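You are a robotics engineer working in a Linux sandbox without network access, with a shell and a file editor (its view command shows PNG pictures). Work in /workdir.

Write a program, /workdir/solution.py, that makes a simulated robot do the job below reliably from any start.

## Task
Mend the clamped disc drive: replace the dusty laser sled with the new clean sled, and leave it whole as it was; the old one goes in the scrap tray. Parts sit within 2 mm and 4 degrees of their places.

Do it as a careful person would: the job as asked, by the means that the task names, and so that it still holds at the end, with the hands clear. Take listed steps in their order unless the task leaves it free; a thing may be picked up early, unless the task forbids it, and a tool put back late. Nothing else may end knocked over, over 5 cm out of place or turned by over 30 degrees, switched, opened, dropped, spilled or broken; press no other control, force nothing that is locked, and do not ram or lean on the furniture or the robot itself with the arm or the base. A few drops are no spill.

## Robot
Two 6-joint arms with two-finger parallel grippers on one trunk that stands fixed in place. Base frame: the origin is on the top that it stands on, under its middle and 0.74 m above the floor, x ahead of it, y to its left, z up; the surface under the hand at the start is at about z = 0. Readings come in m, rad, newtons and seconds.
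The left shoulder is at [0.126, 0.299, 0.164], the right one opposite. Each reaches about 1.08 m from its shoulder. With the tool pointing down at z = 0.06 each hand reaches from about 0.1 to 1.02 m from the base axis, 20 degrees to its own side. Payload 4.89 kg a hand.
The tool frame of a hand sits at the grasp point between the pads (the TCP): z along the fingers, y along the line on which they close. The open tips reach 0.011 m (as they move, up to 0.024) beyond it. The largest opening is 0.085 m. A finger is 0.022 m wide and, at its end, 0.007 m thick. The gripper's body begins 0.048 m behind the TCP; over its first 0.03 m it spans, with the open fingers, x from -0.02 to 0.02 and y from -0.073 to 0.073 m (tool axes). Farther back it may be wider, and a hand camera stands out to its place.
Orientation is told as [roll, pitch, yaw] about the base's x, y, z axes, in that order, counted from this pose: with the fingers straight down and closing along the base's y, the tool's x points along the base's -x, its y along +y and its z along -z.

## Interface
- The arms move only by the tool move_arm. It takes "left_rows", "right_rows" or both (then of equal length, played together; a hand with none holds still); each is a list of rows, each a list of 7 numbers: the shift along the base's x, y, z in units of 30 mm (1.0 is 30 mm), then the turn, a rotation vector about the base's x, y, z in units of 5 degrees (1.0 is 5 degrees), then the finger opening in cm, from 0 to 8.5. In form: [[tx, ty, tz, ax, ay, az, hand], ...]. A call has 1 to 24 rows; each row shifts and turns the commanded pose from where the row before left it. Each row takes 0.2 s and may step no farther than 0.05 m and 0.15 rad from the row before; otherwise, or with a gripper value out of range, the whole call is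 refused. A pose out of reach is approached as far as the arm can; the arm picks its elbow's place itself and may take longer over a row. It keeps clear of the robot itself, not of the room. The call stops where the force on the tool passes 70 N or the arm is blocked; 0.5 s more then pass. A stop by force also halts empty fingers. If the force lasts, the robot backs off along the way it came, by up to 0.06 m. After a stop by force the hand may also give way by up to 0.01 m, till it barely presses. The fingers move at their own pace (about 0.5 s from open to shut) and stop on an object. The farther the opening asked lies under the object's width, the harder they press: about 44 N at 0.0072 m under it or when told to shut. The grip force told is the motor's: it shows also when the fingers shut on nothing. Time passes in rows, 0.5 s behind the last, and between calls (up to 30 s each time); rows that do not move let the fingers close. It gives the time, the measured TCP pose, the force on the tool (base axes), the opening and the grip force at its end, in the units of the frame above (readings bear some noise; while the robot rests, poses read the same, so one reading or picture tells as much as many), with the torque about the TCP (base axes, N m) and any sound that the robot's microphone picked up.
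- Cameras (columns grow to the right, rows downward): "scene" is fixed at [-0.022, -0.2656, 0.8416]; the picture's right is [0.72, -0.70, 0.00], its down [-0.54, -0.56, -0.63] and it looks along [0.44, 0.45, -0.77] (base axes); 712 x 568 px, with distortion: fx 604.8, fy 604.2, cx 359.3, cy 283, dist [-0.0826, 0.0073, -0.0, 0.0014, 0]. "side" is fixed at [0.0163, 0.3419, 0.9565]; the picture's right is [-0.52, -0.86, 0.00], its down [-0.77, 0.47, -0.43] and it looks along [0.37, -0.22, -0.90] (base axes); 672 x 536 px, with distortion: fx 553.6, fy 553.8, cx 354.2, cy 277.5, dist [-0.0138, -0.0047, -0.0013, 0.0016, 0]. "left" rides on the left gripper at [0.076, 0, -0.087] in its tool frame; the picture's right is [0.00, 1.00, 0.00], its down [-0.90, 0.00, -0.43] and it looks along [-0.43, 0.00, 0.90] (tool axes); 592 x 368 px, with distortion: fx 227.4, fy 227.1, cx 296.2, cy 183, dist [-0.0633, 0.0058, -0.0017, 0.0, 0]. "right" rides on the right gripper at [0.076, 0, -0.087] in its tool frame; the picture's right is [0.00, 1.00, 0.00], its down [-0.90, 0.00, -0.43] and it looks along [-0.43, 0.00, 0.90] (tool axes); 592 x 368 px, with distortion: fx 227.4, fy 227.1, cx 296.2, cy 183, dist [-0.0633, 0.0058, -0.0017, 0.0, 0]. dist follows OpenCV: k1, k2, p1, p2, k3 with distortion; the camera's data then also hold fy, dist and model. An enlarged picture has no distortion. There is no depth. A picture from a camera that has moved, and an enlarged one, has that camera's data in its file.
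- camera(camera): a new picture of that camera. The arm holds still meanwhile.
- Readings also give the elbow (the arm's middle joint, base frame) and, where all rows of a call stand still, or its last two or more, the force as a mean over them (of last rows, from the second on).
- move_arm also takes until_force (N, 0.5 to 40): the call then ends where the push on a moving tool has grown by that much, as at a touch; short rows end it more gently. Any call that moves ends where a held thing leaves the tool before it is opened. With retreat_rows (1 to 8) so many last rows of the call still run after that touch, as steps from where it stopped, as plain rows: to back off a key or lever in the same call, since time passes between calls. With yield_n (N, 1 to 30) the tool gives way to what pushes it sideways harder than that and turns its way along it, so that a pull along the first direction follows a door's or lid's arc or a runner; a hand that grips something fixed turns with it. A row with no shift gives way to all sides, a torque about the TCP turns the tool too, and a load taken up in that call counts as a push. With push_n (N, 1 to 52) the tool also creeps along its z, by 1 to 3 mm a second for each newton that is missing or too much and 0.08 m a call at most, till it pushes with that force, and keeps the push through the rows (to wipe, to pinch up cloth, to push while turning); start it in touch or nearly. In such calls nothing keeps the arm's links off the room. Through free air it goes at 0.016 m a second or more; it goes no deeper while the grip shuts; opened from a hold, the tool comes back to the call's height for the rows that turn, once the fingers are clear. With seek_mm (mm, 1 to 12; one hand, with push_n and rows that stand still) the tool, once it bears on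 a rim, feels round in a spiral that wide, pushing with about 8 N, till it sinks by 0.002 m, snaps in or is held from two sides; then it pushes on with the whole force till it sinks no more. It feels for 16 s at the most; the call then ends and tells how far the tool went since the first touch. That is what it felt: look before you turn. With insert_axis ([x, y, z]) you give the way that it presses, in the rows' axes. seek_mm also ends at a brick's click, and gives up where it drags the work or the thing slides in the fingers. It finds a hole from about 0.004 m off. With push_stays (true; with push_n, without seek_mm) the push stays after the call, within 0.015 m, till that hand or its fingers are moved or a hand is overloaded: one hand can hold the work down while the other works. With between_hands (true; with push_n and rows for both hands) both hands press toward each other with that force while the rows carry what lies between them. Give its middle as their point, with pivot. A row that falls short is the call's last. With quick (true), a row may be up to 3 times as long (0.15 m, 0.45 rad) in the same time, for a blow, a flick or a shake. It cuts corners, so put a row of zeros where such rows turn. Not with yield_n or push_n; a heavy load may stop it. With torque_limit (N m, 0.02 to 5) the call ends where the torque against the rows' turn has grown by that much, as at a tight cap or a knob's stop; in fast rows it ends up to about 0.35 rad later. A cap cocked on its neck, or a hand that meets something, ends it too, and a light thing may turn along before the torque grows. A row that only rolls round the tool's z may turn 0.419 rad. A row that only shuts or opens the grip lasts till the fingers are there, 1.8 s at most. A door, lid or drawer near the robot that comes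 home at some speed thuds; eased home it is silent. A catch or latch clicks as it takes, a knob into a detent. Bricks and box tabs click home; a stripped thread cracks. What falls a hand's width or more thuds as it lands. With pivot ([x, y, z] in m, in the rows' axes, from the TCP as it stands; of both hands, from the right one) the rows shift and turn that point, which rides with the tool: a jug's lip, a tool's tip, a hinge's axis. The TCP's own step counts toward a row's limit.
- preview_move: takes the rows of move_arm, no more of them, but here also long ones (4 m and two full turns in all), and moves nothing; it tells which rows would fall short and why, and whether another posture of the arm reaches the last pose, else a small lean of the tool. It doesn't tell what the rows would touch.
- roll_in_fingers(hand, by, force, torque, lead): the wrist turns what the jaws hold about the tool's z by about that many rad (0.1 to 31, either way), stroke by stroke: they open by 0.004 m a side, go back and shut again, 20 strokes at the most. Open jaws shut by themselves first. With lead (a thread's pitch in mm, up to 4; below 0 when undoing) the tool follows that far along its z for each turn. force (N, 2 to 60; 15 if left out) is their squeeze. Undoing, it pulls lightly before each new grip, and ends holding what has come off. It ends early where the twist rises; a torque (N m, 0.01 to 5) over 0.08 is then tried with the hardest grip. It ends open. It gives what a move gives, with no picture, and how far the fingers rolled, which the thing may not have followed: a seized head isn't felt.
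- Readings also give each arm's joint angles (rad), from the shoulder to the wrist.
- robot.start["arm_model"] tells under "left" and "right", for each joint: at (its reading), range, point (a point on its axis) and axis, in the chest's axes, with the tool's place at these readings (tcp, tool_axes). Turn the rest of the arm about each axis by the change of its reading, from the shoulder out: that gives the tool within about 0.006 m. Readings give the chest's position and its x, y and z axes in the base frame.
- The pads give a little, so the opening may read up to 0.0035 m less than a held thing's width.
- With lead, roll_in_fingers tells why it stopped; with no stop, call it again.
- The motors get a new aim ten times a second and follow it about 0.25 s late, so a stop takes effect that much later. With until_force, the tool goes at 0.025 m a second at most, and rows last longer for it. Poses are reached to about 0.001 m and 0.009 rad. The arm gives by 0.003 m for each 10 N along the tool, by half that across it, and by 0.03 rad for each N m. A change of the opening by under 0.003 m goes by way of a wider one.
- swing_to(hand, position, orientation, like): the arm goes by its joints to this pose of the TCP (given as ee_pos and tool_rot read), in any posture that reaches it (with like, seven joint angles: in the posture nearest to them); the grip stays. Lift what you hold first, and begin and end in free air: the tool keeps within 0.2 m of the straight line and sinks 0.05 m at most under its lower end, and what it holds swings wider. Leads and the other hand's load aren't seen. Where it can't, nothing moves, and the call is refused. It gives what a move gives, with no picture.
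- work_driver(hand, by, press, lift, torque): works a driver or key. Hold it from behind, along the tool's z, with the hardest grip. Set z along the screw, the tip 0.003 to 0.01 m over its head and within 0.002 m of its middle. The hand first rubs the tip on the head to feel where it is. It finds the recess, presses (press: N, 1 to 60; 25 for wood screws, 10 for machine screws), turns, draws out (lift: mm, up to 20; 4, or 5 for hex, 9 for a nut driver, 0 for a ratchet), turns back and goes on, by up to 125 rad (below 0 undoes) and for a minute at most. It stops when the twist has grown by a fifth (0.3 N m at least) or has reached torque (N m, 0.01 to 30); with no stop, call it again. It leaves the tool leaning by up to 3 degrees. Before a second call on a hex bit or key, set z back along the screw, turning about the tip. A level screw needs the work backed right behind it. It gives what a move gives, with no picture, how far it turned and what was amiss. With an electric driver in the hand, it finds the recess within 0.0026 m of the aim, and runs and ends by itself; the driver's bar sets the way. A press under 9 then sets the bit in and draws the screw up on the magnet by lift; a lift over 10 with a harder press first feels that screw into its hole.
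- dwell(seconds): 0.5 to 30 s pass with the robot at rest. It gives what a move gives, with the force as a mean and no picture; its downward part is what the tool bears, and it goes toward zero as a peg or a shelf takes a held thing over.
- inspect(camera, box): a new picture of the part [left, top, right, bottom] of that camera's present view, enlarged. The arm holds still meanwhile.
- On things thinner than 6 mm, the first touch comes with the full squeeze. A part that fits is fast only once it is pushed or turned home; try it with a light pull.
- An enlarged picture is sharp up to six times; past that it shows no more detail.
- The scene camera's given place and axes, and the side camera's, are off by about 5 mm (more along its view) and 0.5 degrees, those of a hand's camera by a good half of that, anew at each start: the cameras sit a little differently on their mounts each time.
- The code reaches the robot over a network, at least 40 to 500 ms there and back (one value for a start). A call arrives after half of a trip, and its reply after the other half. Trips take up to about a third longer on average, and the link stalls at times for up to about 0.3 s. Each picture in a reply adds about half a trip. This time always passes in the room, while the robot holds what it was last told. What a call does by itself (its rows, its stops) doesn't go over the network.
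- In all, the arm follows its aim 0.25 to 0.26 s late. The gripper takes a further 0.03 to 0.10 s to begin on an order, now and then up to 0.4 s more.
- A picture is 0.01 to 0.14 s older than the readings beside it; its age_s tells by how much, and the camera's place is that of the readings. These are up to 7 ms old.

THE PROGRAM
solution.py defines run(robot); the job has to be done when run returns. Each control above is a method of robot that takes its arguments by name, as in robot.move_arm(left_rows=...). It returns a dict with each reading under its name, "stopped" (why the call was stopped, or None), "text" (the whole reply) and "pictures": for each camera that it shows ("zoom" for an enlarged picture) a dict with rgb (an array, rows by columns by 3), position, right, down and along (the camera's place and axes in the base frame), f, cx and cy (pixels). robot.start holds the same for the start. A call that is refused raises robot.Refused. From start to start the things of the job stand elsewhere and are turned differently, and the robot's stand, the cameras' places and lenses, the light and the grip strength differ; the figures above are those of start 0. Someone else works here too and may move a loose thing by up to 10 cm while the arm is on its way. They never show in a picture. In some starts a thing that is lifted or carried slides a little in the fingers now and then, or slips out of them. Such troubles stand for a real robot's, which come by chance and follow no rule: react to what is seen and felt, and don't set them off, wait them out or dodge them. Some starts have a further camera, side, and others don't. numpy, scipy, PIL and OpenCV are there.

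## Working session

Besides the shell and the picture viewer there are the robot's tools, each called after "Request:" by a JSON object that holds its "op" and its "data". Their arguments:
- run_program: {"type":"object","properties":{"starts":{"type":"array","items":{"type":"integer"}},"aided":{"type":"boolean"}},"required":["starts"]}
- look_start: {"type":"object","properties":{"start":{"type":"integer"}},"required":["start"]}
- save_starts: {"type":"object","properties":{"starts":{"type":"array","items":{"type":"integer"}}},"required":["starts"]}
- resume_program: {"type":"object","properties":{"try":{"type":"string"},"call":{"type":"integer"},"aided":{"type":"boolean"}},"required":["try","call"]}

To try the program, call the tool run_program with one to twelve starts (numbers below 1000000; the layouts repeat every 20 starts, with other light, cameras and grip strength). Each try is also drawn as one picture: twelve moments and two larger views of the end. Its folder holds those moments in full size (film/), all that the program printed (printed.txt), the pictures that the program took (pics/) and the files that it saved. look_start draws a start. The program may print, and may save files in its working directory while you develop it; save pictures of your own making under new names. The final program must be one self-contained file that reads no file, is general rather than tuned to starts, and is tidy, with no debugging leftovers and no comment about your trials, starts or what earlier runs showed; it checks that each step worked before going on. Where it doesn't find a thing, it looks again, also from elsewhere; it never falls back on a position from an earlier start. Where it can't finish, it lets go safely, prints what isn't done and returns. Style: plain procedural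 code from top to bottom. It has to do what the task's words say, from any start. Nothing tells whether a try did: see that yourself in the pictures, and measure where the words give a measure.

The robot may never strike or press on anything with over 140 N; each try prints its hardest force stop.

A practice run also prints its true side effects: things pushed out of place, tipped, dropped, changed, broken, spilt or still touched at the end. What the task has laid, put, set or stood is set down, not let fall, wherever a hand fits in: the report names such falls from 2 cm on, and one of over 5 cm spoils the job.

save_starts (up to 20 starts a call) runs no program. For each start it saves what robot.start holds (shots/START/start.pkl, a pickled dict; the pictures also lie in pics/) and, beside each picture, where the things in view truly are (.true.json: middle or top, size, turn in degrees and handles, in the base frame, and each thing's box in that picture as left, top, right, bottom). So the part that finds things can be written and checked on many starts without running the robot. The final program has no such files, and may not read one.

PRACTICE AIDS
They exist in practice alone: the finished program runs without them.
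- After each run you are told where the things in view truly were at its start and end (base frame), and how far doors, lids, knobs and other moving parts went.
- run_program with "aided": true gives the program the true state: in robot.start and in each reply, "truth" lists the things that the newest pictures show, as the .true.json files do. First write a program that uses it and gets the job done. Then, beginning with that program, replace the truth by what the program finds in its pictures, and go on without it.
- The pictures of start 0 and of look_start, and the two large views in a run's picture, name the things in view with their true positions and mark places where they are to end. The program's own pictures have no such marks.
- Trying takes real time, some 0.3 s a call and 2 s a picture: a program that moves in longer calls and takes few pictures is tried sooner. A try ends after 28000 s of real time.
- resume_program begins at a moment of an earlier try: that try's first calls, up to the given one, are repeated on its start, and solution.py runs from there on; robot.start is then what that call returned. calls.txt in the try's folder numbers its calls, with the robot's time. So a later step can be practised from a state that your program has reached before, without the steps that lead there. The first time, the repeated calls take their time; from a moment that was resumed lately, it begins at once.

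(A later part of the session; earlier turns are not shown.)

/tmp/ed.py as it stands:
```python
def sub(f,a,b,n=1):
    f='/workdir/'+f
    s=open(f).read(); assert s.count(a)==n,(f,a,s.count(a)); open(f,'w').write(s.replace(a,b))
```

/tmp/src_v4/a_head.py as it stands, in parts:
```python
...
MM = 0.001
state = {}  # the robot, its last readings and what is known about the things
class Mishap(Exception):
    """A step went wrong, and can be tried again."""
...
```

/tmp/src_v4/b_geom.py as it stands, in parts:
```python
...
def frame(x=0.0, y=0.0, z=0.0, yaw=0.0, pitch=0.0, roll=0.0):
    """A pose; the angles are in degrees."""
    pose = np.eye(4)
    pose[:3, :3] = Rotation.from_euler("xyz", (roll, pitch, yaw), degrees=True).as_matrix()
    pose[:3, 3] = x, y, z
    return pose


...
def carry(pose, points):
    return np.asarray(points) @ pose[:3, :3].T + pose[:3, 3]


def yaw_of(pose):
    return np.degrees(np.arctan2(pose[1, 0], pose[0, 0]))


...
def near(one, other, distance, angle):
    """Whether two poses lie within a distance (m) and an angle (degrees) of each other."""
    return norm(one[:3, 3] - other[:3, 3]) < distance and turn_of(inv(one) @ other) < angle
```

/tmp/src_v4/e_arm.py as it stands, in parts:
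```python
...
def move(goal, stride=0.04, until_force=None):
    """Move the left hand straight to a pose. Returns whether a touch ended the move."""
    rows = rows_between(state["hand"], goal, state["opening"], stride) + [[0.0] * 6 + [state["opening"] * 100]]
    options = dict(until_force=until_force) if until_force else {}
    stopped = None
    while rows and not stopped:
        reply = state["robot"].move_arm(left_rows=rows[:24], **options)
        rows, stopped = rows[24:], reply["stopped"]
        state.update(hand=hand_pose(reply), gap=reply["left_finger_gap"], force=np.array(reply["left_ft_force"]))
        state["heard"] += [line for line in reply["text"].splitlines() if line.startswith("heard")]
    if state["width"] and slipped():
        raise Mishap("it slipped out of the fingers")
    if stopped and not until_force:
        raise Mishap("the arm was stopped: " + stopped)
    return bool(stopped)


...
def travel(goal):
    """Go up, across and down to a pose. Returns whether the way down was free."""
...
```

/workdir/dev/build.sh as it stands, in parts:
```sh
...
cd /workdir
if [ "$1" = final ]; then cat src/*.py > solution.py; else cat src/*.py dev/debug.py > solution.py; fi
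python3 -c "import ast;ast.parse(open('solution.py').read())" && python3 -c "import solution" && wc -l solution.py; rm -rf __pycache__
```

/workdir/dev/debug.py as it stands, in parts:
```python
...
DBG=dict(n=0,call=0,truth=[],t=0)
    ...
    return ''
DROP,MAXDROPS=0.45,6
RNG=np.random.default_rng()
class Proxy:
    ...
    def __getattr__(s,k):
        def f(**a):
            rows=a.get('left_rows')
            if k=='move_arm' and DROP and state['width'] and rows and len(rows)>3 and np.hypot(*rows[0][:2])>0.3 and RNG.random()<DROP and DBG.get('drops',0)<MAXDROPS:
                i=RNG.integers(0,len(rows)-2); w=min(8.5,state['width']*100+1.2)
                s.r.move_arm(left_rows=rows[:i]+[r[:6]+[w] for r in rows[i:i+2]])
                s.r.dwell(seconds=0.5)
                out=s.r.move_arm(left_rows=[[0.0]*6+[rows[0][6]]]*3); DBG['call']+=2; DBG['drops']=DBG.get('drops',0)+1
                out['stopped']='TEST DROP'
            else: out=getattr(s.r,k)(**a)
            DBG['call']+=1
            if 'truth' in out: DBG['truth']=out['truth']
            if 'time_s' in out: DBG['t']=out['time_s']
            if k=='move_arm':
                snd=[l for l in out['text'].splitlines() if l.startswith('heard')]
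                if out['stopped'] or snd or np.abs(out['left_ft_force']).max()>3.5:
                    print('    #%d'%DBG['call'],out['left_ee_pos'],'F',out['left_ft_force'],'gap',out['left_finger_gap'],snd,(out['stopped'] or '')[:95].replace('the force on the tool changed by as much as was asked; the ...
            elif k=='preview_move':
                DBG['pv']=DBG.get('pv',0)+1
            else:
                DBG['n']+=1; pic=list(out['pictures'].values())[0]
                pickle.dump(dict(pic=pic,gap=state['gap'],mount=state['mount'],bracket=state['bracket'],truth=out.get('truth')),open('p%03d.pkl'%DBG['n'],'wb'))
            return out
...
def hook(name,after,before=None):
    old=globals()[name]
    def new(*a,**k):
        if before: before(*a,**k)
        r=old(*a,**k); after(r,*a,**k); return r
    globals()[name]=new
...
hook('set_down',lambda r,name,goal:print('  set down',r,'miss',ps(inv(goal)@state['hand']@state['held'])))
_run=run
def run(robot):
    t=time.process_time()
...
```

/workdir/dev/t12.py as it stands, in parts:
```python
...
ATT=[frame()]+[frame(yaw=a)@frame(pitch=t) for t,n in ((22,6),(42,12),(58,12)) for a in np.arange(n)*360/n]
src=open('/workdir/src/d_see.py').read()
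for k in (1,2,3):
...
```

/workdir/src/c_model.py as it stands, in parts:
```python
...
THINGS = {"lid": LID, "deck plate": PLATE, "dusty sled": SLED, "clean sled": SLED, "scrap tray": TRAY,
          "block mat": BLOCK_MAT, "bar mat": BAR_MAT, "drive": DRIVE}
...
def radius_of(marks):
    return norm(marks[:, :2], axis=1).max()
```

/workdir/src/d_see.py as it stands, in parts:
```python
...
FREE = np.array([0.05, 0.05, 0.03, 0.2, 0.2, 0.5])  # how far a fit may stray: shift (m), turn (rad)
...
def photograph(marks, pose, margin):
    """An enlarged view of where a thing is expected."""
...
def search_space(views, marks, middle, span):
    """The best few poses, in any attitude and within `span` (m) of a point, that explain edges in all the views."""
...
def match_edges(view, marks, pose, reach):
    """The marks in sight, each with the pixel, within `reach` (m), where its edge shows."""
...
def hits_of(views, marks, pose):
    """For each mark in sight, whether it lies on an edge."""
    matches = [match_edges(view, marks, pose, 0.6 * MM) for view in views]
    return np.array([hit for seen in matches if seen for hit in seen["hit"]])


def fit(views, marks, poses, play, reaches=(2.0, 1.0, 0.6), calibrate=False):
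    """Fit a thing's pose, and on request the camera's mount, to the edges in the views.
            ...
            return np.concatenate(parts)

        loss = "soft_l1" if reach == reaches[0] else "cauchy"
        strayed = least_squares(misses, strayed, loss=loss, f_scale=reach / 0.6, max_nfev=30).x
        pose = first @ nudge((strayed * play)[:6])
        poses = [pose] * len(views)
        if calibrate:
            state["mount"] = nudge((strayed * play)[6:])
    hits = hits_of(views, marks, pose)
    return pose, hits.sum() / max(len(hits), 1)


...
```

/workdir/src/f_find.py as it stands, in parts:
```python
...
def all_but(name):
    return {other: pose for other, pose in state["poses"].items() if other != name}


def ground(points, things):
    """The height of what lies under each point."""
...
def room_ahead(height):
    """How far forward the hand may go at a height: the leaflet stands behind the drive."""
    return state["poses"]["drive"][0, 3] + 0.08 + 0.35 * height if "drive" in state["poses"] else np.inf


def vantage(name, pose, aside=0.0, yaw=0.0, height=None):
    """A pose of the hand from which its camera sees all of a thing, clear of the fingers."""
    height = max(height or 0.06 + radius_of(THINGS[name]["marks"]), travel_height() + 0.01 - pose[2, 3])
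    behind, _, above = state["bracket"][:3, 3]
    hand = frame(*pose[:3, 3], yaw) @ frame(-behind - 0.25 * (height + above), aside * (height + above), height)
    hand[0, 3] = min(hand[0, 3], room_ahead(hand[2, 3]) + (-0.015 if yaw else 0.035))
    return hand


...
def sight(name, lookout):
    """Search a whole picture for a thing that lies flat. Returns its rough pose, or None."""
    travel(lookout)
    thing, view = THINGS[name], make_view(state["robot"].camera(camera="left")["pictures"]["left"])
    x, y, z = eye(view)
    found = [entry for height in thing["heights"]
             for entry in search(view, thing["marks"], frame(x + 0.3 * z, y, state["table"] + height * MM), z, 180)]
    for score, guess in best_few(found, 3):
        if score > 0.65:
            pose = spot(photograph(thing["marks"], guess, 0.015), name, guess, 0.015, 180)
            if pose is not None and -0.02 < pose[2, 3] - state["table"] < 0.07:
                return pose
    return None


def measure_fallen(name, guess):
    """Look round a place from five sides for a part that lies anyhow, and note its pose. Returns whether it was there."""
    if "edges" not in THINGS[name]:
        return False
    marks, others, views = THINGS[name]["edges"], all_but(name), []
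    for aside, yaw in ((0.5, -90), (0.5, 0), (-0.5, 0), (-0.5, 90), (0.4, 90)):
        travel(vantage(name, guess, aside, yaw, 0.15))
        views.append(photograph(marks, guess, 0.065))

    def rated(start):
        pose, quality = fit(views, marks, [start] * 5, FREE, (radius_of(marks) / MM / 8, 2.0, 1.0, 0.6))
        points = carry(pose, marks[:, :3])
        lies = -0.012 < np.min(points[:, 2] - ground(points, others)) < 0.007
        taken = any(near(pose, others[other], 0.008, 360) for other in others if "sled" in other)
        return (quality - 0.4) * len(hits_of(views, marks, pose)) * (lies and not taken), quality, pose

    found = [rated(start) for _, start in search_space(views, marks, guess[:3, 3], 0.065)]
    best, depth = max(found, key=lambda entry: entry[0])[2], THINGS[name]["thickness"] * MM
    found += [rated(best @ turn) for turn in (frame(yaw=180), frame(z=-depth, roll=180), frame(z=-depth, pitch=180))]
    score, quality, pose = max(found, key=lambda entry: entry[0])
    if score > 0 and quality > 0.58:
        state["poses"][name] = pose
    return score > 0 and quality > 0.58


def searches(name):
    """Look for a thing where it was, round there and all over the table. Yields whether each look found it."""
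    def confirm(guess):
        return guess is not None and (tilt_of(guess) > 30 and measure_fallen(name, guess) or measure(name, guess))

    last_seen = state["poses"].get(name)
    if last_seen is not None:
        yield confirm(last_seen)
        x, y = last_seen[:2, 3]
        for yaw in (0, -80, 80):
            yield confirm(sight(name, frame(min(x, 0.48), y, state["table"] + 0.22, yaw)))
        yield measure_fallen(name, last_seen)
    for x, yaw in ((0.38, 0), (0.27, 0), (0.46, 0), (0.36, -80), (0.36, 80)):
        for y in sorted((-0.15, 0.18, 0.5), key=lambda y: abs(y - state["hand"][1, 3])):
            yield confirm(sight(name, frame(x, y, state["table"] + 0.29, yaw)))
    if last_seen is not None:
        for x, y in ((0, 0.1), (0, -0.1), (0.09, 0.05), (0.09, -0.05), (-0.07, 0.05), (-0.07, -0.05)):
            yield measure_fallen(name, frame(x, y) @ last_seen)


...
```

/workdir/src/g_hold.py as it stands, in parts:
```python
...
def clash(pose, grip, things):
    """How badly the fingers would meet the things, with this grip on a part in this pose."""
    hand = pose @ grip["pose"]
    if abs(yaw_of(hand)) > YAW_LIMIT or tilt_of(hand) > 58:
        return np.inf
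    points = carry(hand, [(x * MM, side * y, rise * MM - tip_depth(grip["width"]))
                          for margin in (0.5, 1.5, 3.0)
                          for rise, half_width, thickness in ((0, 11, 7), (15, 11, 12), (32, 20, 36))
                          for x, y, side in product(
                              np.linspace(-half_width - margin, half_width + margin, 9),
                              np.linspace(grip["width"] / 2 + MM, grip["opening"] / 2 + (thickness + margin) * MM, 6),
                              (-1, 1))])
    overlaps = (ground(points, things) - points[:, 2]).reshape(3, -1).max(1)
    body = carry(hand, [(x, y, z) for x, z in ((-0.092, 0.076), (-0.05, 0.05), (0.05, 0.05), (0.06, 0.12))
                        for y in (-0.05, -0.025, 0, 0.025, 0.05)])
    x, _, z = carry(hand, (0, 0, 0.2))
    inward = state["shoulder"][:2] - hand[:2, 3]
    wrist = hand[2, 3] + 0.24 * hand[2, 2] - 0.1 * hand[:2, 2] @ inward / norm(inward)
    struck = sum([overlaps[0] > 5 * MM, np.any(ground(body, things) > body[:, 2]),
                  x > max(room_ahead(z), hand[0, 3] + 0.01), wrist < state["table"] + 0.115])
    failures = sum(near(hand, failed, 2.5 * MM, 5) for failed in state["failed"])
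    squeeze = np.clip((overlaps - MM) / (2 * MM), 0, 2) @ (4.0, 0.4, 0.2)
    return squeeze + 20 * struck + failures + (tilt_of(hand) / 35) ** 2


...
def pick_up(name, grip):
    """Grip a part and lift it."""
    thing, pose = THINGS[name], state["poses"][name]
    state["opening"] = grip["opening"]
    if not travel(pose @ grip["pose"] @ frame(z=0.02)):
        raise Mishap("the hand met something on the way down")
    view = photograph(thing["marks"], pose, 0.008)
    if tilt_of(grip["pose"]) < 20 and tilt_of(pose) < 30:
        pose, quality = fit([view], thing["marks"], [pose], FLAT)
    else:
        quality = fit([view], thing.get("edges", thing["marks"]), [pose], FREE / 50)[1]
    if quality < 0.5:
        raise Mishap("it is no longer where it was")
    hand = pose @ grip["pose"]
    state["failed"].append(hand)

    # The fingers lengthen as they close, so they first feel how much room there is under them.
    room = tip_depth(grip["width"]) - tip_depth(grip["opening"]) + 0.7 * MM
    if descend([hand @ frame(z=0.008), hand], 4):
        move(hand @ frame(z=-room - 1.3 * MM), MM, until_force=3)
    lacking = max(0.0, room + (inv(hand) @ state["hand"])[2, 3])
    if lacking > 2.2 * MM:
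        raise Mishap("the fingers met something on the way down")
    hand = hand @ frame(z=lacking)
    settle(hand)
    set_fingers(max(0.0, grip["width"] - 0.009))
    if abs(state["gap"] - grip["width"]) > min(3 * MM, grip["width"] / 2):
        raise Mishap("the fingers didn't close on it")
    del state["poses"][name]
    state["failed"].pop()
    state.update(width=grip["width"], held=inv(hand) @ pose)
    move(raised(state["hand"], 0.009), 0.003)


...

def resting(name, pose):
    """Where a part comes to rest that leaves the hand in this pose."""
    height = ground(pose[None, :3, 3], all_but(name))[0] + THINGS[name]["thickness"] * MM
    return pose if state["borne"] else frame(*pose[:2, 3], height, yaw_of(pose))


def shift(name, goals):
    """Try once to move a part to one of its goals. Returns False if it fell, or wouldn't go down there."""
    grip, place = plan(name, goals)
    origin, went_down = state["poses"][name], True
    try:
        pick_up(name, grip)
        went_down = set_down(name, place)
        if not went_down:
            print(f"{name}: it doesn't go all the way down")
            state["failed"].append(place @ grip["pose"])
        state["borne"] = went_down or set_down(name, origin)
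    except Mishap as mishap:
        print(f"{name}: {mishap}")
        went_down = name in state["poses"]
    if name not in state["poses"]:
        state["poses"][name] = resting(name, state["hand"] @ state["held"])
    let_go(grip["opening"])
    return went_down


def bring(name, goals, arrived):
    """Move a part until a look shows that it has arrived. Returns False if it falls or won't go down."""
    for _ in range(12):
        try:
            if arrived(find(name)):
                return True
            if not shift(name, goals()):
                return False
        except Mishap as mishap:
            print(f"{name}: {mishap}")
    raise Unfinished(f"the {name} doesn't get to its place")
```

View /tmp/m.png

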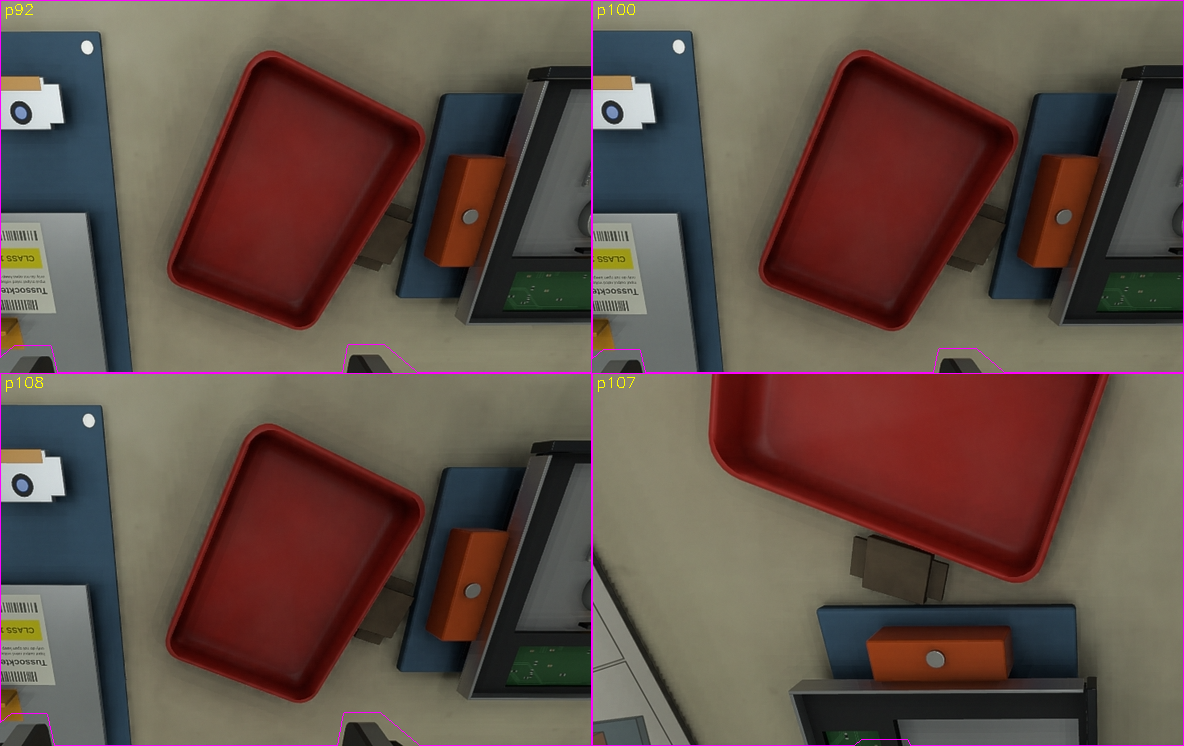

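```bash
cd /workdir; cp -r src /tmp/src_v5; python3 - <<'E'
exec(open('/tmp/ed.py').read())
f='src/d_see.py'
sub(f,'''    """For each mark in sight, whether it lies on an edge."""
    matches = [match_edges(view, marks, pose, 0.6 * MM) for view in views]
    return np.array([hit for seen in matches if seen for hit in seen["hit"]])
''','''    """The share of the marks in sight that lie on an edge, and how many are in sight."""
    matches = [match_edges(view, marks, pose, 0.6 * MM) for view in views]
    hits = [hit for seen in matches if seen for hit in seen["hit"]]
    return sum(hits) / max(len(hits), 1), len(hits)
''')
sub(f,'''    hits = hits_of(views, marks, pose)
    return pose, hits.sum() / max(len(hits), 1)
''','''    return pose, hits_of(views, marks, pose)[0]
''')
f='src/f_find.py'
s=open(f).read(); i=s.index('def measure_fallen'); j=s.index('def searches')
s=s[:i]+'''def rate_fallen(name, views, start):
    """Fit a part from a start. Returns a score, whether the fit is convincing, and the pose."""
    marks, others = THINGS[name]["edges"], all_but(name)
    pose, quality = fit(views, marks, [start] * len(views), FREE, (radius_of(marks) / MM / 8, 2.0, 1.0, 0.6))
    points = carry(pose, marks[:, :3])
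    possible = (-0.012 < np.min(points[:, 2] - ground(points, others)) < 0.007 and pose[0, 3] < room_ahead(0.19)
                and not any(near(pose, others[other], 0.008, 360) for other in others if "sled" in other))
    # Print has edges everywhere, so it counts only how much better the marks hit than they do a little off.
    offsets = 1.6 * MM * np.array([(1, 1, 1), (-1, -1, 1), (1, -1, -1), (-1, 1, -1)])
    clarity = possible * (quality - np.mean([hits_of(views, marks, pose @ frame(*off))[0] for off in offsets]))
    return clarity * hits_of(views, marks, pose)[1], quality > 0.58 and clarity > 0.26, pose


def measure_fallen(name, guess):
    """Look round a place from five sides for a part that lies anyhow. Returns whether its pose could be noted."""
    if "edges" not in THINGS[name]:
        return False
    marks, depth, views = THINGS[name]["edges"], THINGS[name]["thickness"] * MM, []
    for aside, yaw in ((0.5, -90), (0.5, 0), (-0.5, 0), (-0.5, 90), (0.4, 90)):
        travel(vantage(name, guess, aside, yaw, 0.15))
        views.append(photograph(marks, guess, 0.065))
    found = [rate_fallen(name, views, start) for _, start in search_space(views, marks, guess[:3, 3], 0.065)]
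    best = max(found, key=lambda entry: entry[0])[2]
    found += [rate_fallen(name, views, best @ turn)
              for turn in (frame(yaw=180), frame(z=-depth, roll=180), frame(z=-depth, pitch=180))]
    _, convincing, pose = max(found, key=lambda entry: entry[0])
    if convincing:
        state["poses"][name] = pose
    return convincing


'''+s[j:]
open(f,'w').write(s)
sub(f,'''            if pose is not None and -0.02 < pose[2, 3] - state["table"] < 0.07:''','''            if pose is not None and -0.02 < pose[2, 3] - state["table"] < 0.07 and pose[0, 3] < room_ahead(0.19):''')
f='src/e_arm.py'
sub(f,'''    stopped = None
    while rows''','''    start, stopped = state["hand"], None
    while rows''')
sub(f,'''        raise Mishap("it slipped out of the fingers")''','''        gone = (state["hand"] - start)[:3, 3]
        state["lag"] = gone * min(1.0, 4 * stride / (norm(gone) + MM))  # a slip is felt four rows late
        raise Mishap("it slipped out of the fingers")''')
f='src/g_hold.py'
sub(f,'''    failures = sum(near(hand, failed, 2.5 * MM, 5) for failed in state["failed"])
''','''    failures = sum(0.7 * near(hand, failed, 2.5 * MM, 5) + 0.3 * near(hand, failed, 0.012, 15)
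                   for failed in state["failed"])
''')
sub(f,'''    state["opening"] = grip["opening"]
    if not travel''','''    state["opening"] = grip["opening"]
    state["failed"].append(pose @ grip["pose"])  # until the grip holds
    if not travel''')
sub(f,'''    state["failed"].append(hand)

''','''
''')
sub(f,'if lacking > 2.2 * MM:','if lacking > 0.44 * thing["thickness"] * MM:')
sub(f,'held=inv(hand) @ pose)','held=inv(hand) @ pose, lag=np.zeros(3))')
sub(f,'''def resting(name, pose):
    """Where a part comes to rest that leaves the hand in this pose."""
    height = ground(pose[None, :3, 3], all_but(name))[0] + THINGS[name]["thickness"] * MM
    return pose if state["borne"] else frame(*pose[:2, 3], height, yaw_of(pose))
''','''def resting(name):
    """Where the part that was held is likely to come to rest."""
    pose = frame(*-state["lag"]) @ state["hand"] @ state["held"]
    height = ground(pose[None, :3, 3], all_but(name))[0] + THINGS[name]["thickness"] * MM
    return pose if state["borne"] else frame(*pose[:2, 3], height, yaw_of(pose))
''')
sub(f,'resting(name, state["hand"] @ state["held"])','resting(name)')
sub(f,'for _ in range(12):','for _ in range(20):')
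sub('dev/debug.py',"out['stopped']='TEST DROP'","out['stopped']='TEST DROP'")
E
grep -n "room_ahead" src/*.py; sed -n '/if k==.move_arm. and DROP/,/else: out/p' dev/debug.py
```

```text
src/f_find.py:21:def room_ahead(height):
src/f_find.py:31:    hand[0, 3] = min(hand[0, 3], room_ahead(hand[2, 3]) + (-0.015 if yaw else 0.035))
src/f_find.py:64:            if pose is not None and -0.02 < pose[2, 3] - state["table"] < 0.07 and pose[0, 3] < room_ahead(0.19):
src/f_find.py:74:    possible = (-0.012 < np.min(points[:, 2] - ground(points, others)) < 0.007 and pose[0, 3] < room_ahead(0.19)
src/g_hold.py:24:                  x > max(room_ahead(z), hand[0, 3] + 0.01), wrist < state["table"] + 0.115])
            if k=='move_arm' and DROP and state['width'] and rows and len(rows)>3 and np.hypot(*rows[0][:2])>0.3 and RNG.random()<DROP and DBG.get('drops',0)<MAXDROPS:
                i=RNG.integers(0,len(rows)-2); w=min(8.5,state['width']*100+1.2)
                s.r.move_arm(left_rows=rows[:i]+[r[:6]+[w] for r in rows[i:i+2]])
                s.r.dwell(seconds=0.5)
                out=s.r.move_arm(left_rows=[[0.0]*6+[rows[0][6]]]*3); DBG['call']+=2; DBG['drops']=DBG.get('drops',0)+1
                out['stopped']='TEST DROP'
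            else: out=getattr(s.r,k)(**a)
```

```bash
cd /workdir; python3 - <<'E'
exec(open('/tmp/ed.py').read())
f='src/f_find.py'
sub(f,'''def vantage(''','''def on_leaflet(pose):
    """Whether a place lies as far back as the leaflet, whose drawings look like the parts."""
    x, y, _ = (pose - state["poses"].get("drive", pose))[:3, 3]
    return x > 0.145 and y < 0.12


def vantage(''')
sub(f,'pose[0, 3] < room_ahead(0.19)','not on_leaflet(pose)',2)
f='dev/debug.py'
sub(f,'rows[i:i+2]','rows[i:i+5]')
sub(f,'DROP,MAXDROPS=0.45,6',"DROP,MAXDROPS={'clean sled':0.75,'dusty sled':0.6,'deck plate':0.2,'lid':0.0},6")
sub(f,'RNG.random()<DROP and',"RNG.random()<DROP[DBG['name']] and")
sub(f,"_run=run\n","hook('pick_up',lambda *a:None,lambda name,g:DBG.update(name=name))\n_run=run\n")
E
dev/build.sh
```

```text
1147 solution.py
```

Request:
{"op": "run_program", "data": {"starts": [14,4,7,9,12,18], "aided": true}}

```text
start 14: the program ran to its end; ended at 741 s after 510 calls; force stops 0; side effects: none; picture: runs/024_start14/film.png
truly, at the start (base frame, m): clean sled middle [0.339, -0.01, 0.006], turned -84.0 degrees; taped drive lid middle [0.356, 0.322, 0.043], turned -90.0 degrees; drv scrap top [0.32, 0.495, 0.004], turned -90.0 degrees; leaflet middle [0.59, 0.181, 0.133], turned -81.0 degrees; scrap tray middle [0.32, 0.495, 0.013], turned -90.0 degrees
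truly, at the end (base frame, m): clean sled middle [0.319, 0.322, 0.028], turned -90.0 degrees; taped drive lid middle [0.356, 0.322, 0.043], turned -90.0 degrees; dusty laser sled middle [0.32, 0.495, 0.007], turned -90.0 degrees; drv scrap top [0.32, 0.495, 0.004], turned -90.0 degrees; scrap tray middle [0.32, 0.495, 0.013], turned -90.0 degrees; heater coil middle [0.43, -0.495, 0.031], turned -90.0 degrees; lint filter middle [0.325, -0.46, 0.041], turned -90.0 degrees; fan motor middle [0.44, -0.394, 0.041], turned -90.0 degrees; nozzle grille middle [0.315, -0.51, 0.03], turned -90.0 degrees; leaflet middle [0.624, -0.73, 0.133], turned -90.0 degrees; intake grille middle [0.325, -0.41, 0.041], turned -90.0 degrees
deck plate: it slipped out of the fingers
clean sled: it slipped out of the fingers
clean sled: it slipped out of the fingers
clean sled: it slipped out of the fingers
0.5/0.2 0.3/0.0 0.2/0.0 MENDED
END t 740.6 calls 510 pics 91 cpu 63

start 4: the program ran to its end; ended at 736 s after 572 calls; force stops 0; side effects: none; picture: runs/024_start4/film.png
truly, at the start (base frame, m): clean sled middle [0.299, -0.097, 0.016], turned -92.0 degrees; taped drive lid middle [0.356, 0.222, 0.043], turned -90.0 degrees; drv scrap top [0.32, 0.395, 0.004], turned -90.0 degrees; leaflet middle [0.624, 0.127, 0.133], turned -91.0 degrees; scrap tray middle [0.32, 0.395, 0.013], turned -90.0 degrees
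truly, at the end (base frame, m): clean sled middle [0.319, 0.221, 0.028], turned -90.0 degrees; deck plate middle [0.335, 0.222, 0.029], turned -90.0 degrees; taped drive lid middle [0.356, 0.222, 0.043], turned -90.0 degrees; dusty laser sled middle [0.321, 0.395, 0.007], turned -90.0 degrees; drv scrap top [0.32, 0.395, 0.004], turned -90.0 degrees; scrap tray middle [0.32, 0.395, 0.013], turned -90.0 degrees; fan motor middle [0.44, -0.494, 0.041], turned -90.0 degrees; heater coil middle [0.43, -0.595, 0.031], turned -90.0 degrees; lint filter middle [0.325, -0.56, 0.041], turned -90.0 degrees; intake grille middle [0.325, -0.51, 0.041], turned -90.0 degrees; nozzle grille middle [0.315, -0.61, 0.03], turned -90.0 degrees; leaflet middle [0.623, -0.83, 0.133], turned -90.0 degrees
dusty sled: it slipped out of the fingers
clean sled: it slipped out of the fingers
clean sled: it slipped out of the fingers
0.5/0.5 0.5/0.3 0.2/0.0 MENDED
END t 736.1 calls 572 pics 100 cpu 78

start 7: the program ran to its end; ended at 511 s after 409 calls; force stops 0; side effects: none; picture: runs/024_start7/film.png
truly, at the start (base frame, m): clean sled middle [0.318, -0.136, 0.006], turned -115.0 degrees; taped drive lid middle [0.356, 0.222, 0.043], turned -90.0 degrees; drv scrap top [0.32, 0.395, 0.004], turned -90.0 degrees; leaflet middle [0.605, 0.122, 0.133], turned -84.0 degrees; scrap tray middle [0.32, 0.395, 0.013], turned -90.0 degrees
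truly, at the end (base frame, m): clean sled middle [0.32, 0.222, 0.028], turned -90.0 degrees; deck plate middle [0.336, 0.222, 0.029], turned -90.0 degrees; taped drive lid middle [0.356, 0.222, 0.043], turned -90.0 degrees; dusty laser sled middle [0.359, 0.385, 0.007], turned -54.0 degrees; drv scrap top [0.32, 0.395, 0.004], turned -90.0 degrees; scrap tray middle [0.32, 0.395, 0.013], turned -90.0 degrees; fan motor middle [0.44, -0.494, 0.041], turned -90.0 degrees; heater coil middle [0.43, -0.595, 0.031], turned -90.0 degrees; lint filter middle [0.325, -0.56, 0.041], turned -90.0 degrees; intake grille middle [0.325, -0.51, 0.041], turned -90.0 degrees; nozzle grille middle [0.315, -0.61, 0.03], turned -90.0 degrees; leaflet middle [0.623, -0.83, 0.133], turned -90.0 degrees; leaflet middle [0.605, 0.122, 0.133], turned -84.0 degrees
dusty sled: it slipped out of the fingers
dusty sled: it slipped out of the fingers
clean sled: it slipped out of the fingers
0.6/0.4 0.8/0.5 0.3/0.0 MENDED
END t 511.2 calls 409 pics 90 cpu 60

start 9: the program ran to its end; ended at 1347 s after 839 calls; force stops 0; side effects: none; picture: runs/024_start9/film.png
truly, at the start (base frame, m): clean sled middle [0.342, -0.141, 0.006], turned -80.0 degrees; taped drive lid middle [0.356, 0.222, 0.043], turned -90.0 degrees; drv scrap top [0.32, 0.395, 0.004], turned -90.0 degrees; leaflet middle [0.603, 0.057, 0.133], turned -85.0 degrees; scrap tray middle [0.32, 0.395, 0.013], turned -90.0 degrees
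truly, at the end (base frame, m): clean sled middle [0.299, -0.09, 0.016], turned -90.0 degrees; deck plate middle [0.464, 0.386, 0.037], turned 91.0 degrees; taped drive lid middle [0.419, -0.131, 0.025], turned -90.0 degrees; dusty laser sled middle [0.319, 0.222, 0.028], turned -90.0 degrees; drv scrap top [0.32, 0.395, 0.004], turned -90.0 degrees; scrap tray middle [0.32, 0.395, 0.013], turned -90.0 degrees; fan motor middle [0.44, -0.494, 0.041], turned -90.0 degrees; heater coil middle [0.43, -0.595, 0.031], turned -90.0 degrees; lint filter middle [0.325, -0.56, 0.041], turned -90.0 degrees; intake grille middle [0.325, -0.51, 0.041], turned -90.0 degrees; nozzle grille middle [0.315, -0.61, 0.03], turned -90.0 degrees; leaflet middle [0.603, 0.057, 0.133], turned -85.0 degrees; leaflet middle [0.623, -0.83, 0.133], turned -90.0 degrees
clean sled: it slipped out of the fingers
deck plate: it slipped out of the fingers
deck plate: the fingers met something on the way down
deck plate: the fingers met something on the way down
deck plate: the fingers met something on the way down
deck plate: the fingers met something on the way down
deck plate: the fingers met something on the way down
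deck plate: the fingers met something on the way down
deck plate: the fingers met something on the way down
deck plate: the fingers met something on the way down
deck plate: the fingers met something on the way down
deck plate: the fingers met something on the way down
deck plate: the fingers met something on the way down
deck plate: the fingers met something on the way down
deck plate: the fingers met something on the way down
deck plate: the fingers met something on the way down
deck plate: the fingers met something on the way down
deck plate: the fingers met something on the way down
deck plate: the fingers met something on the way down
deck plate: the fingers met something on the way down
deck plate: the fingers met something on the way down
Stopped: the deck plate doesn't get to its place. Not done: take out the deck plate; scrap the dusty sled; fit the clean sled; put back the deck plate; shut the lid.
 FAILED
END t 1346.7 calls 839 pics 176 cpu 328

start 12: the program ran to its end; ended at 735 s after 618 calls; force stops 0; side effects: none; picture: runs/024_start12/film.png
truly, at the start (base frame, m): clean sled middle [0.355, -0.096, 0.006], turned -86.0 degrees; taped drive lid middle [0.356, 0.222, 0.043], turned -90.0 degrees; drv scrap top [0.32, 0.395, 0.004], turned -90.0 degrees; leaflet middle [0.606, 0.103, 0.133], turned -85.0 degrees; scrap tray middle [0.32, 0.395, 0.013], turned -90.0 degrees
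truly, at the end (base frame, m): clean sled middle [0.319, 0.222, 0.028], turned -90.0 degrees; taped drive lid middle [0.356, 0.222, 0.043], turned -90.0 degrees; dusty laser sled middle [0.32, 0.395, 0.007], turned -90.0 degrees; drv scrap top [0.32, 0.395, 0.004], turned -90.0 degrees; scrap tray middle [0.32, 0.395, 0.013], turned -90.0 degrees; fan motor middle [0.44, -0.494, 0.041], turned -90.0 degrees; heater coil middle [0.43, -0.595, 0.031], turned -90.0 degrees; lint filter middle [0.325, -0.56, 0.041], turned -90.0 degrees; intake grille middle [0.325, -0.51, 0.041], turned -90.0 degrees; nozzle grille middle [0.315, -0.61, 0.03], turned -90.0 degrees; leaflet middle [0.624, -0.83, 0.133], turned -90.0 degrees
clean sled: it slipped out of the fingers
clean sled: it slipped out of the fingers
clean sled: it slipped out of the fingers
clean sled: it slipped out of the fingers
clean sled: it slipped out of the fingers
0.3/0.1 0.8/0.2 0.4/0.3 MENDED
END t 735.1 calls 618 pics 108 cpu 83

start 18: the program ran to its end; ended at 724 s after 508 calls; force stops 0; side effects: none; picture: runs/024_start18/film.png
truly, at the start (base frame, m): clean sled middle [0.3, -0.09, 0.016], turned -90.0 degrees; taped drive lid middle [0.356, 0.222, 0.043], turned -90.0 degrees; drv scrap top [0.32, 0.395, 0.004], turned -90.0 degrees; scrap tray middle [0.32, 0.395, 0.013], turned -90.0 degrees; leaflet middle [0.623, 0.126, 0.133], turned -89.0 degrees
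truly, at the end (base frame, m): clean sled middle [0.319, 0.223, 0.028], turned -90.0 degrees; deck plate middle [0.335, 0.222, 0.029], turned -90.0 degrees; taped drive lid middle [0.356, 0.222, 0.043], turned -90.0 degrees; dusty laser sled middle [0.319, 0.372, 0.007], turned -92.0 degrees; drv scrap top [0.32, 0.395, 0.004], turned -90.0 degrees; scrap tray middle [0.32, 0.395, 0.013], turned -90.0 degrees; fan motor middle [0.44, -0.494, 0.041], turned -90.0 degrees; heater coil middle [0.43, -0.595, 0.031], turned -90.0 degrees; lint filter middle [0.325, -0.56, 0.041], turned -90.0 degrees; intake grille middle [0.325, -0.51, 0.041], turned -90.0 degrees; nozzle grille middle [0.315, -0.61, 0.03], turned -90.0 degrees; leaflet middle [0.624, -0.83, 0.133], turned -90.0 degrees
dusty sled: it slipped out of the fingers
dusty sled: it slipped out of the fingers
dusty sled: it slipped out of the fingers
clean sled: it slipped out of the fingers
1.0/0.1 0.6/0.1 0.3/0.1 MENDED
END t 723.9 calls 508 pics 102 cpu 83
```

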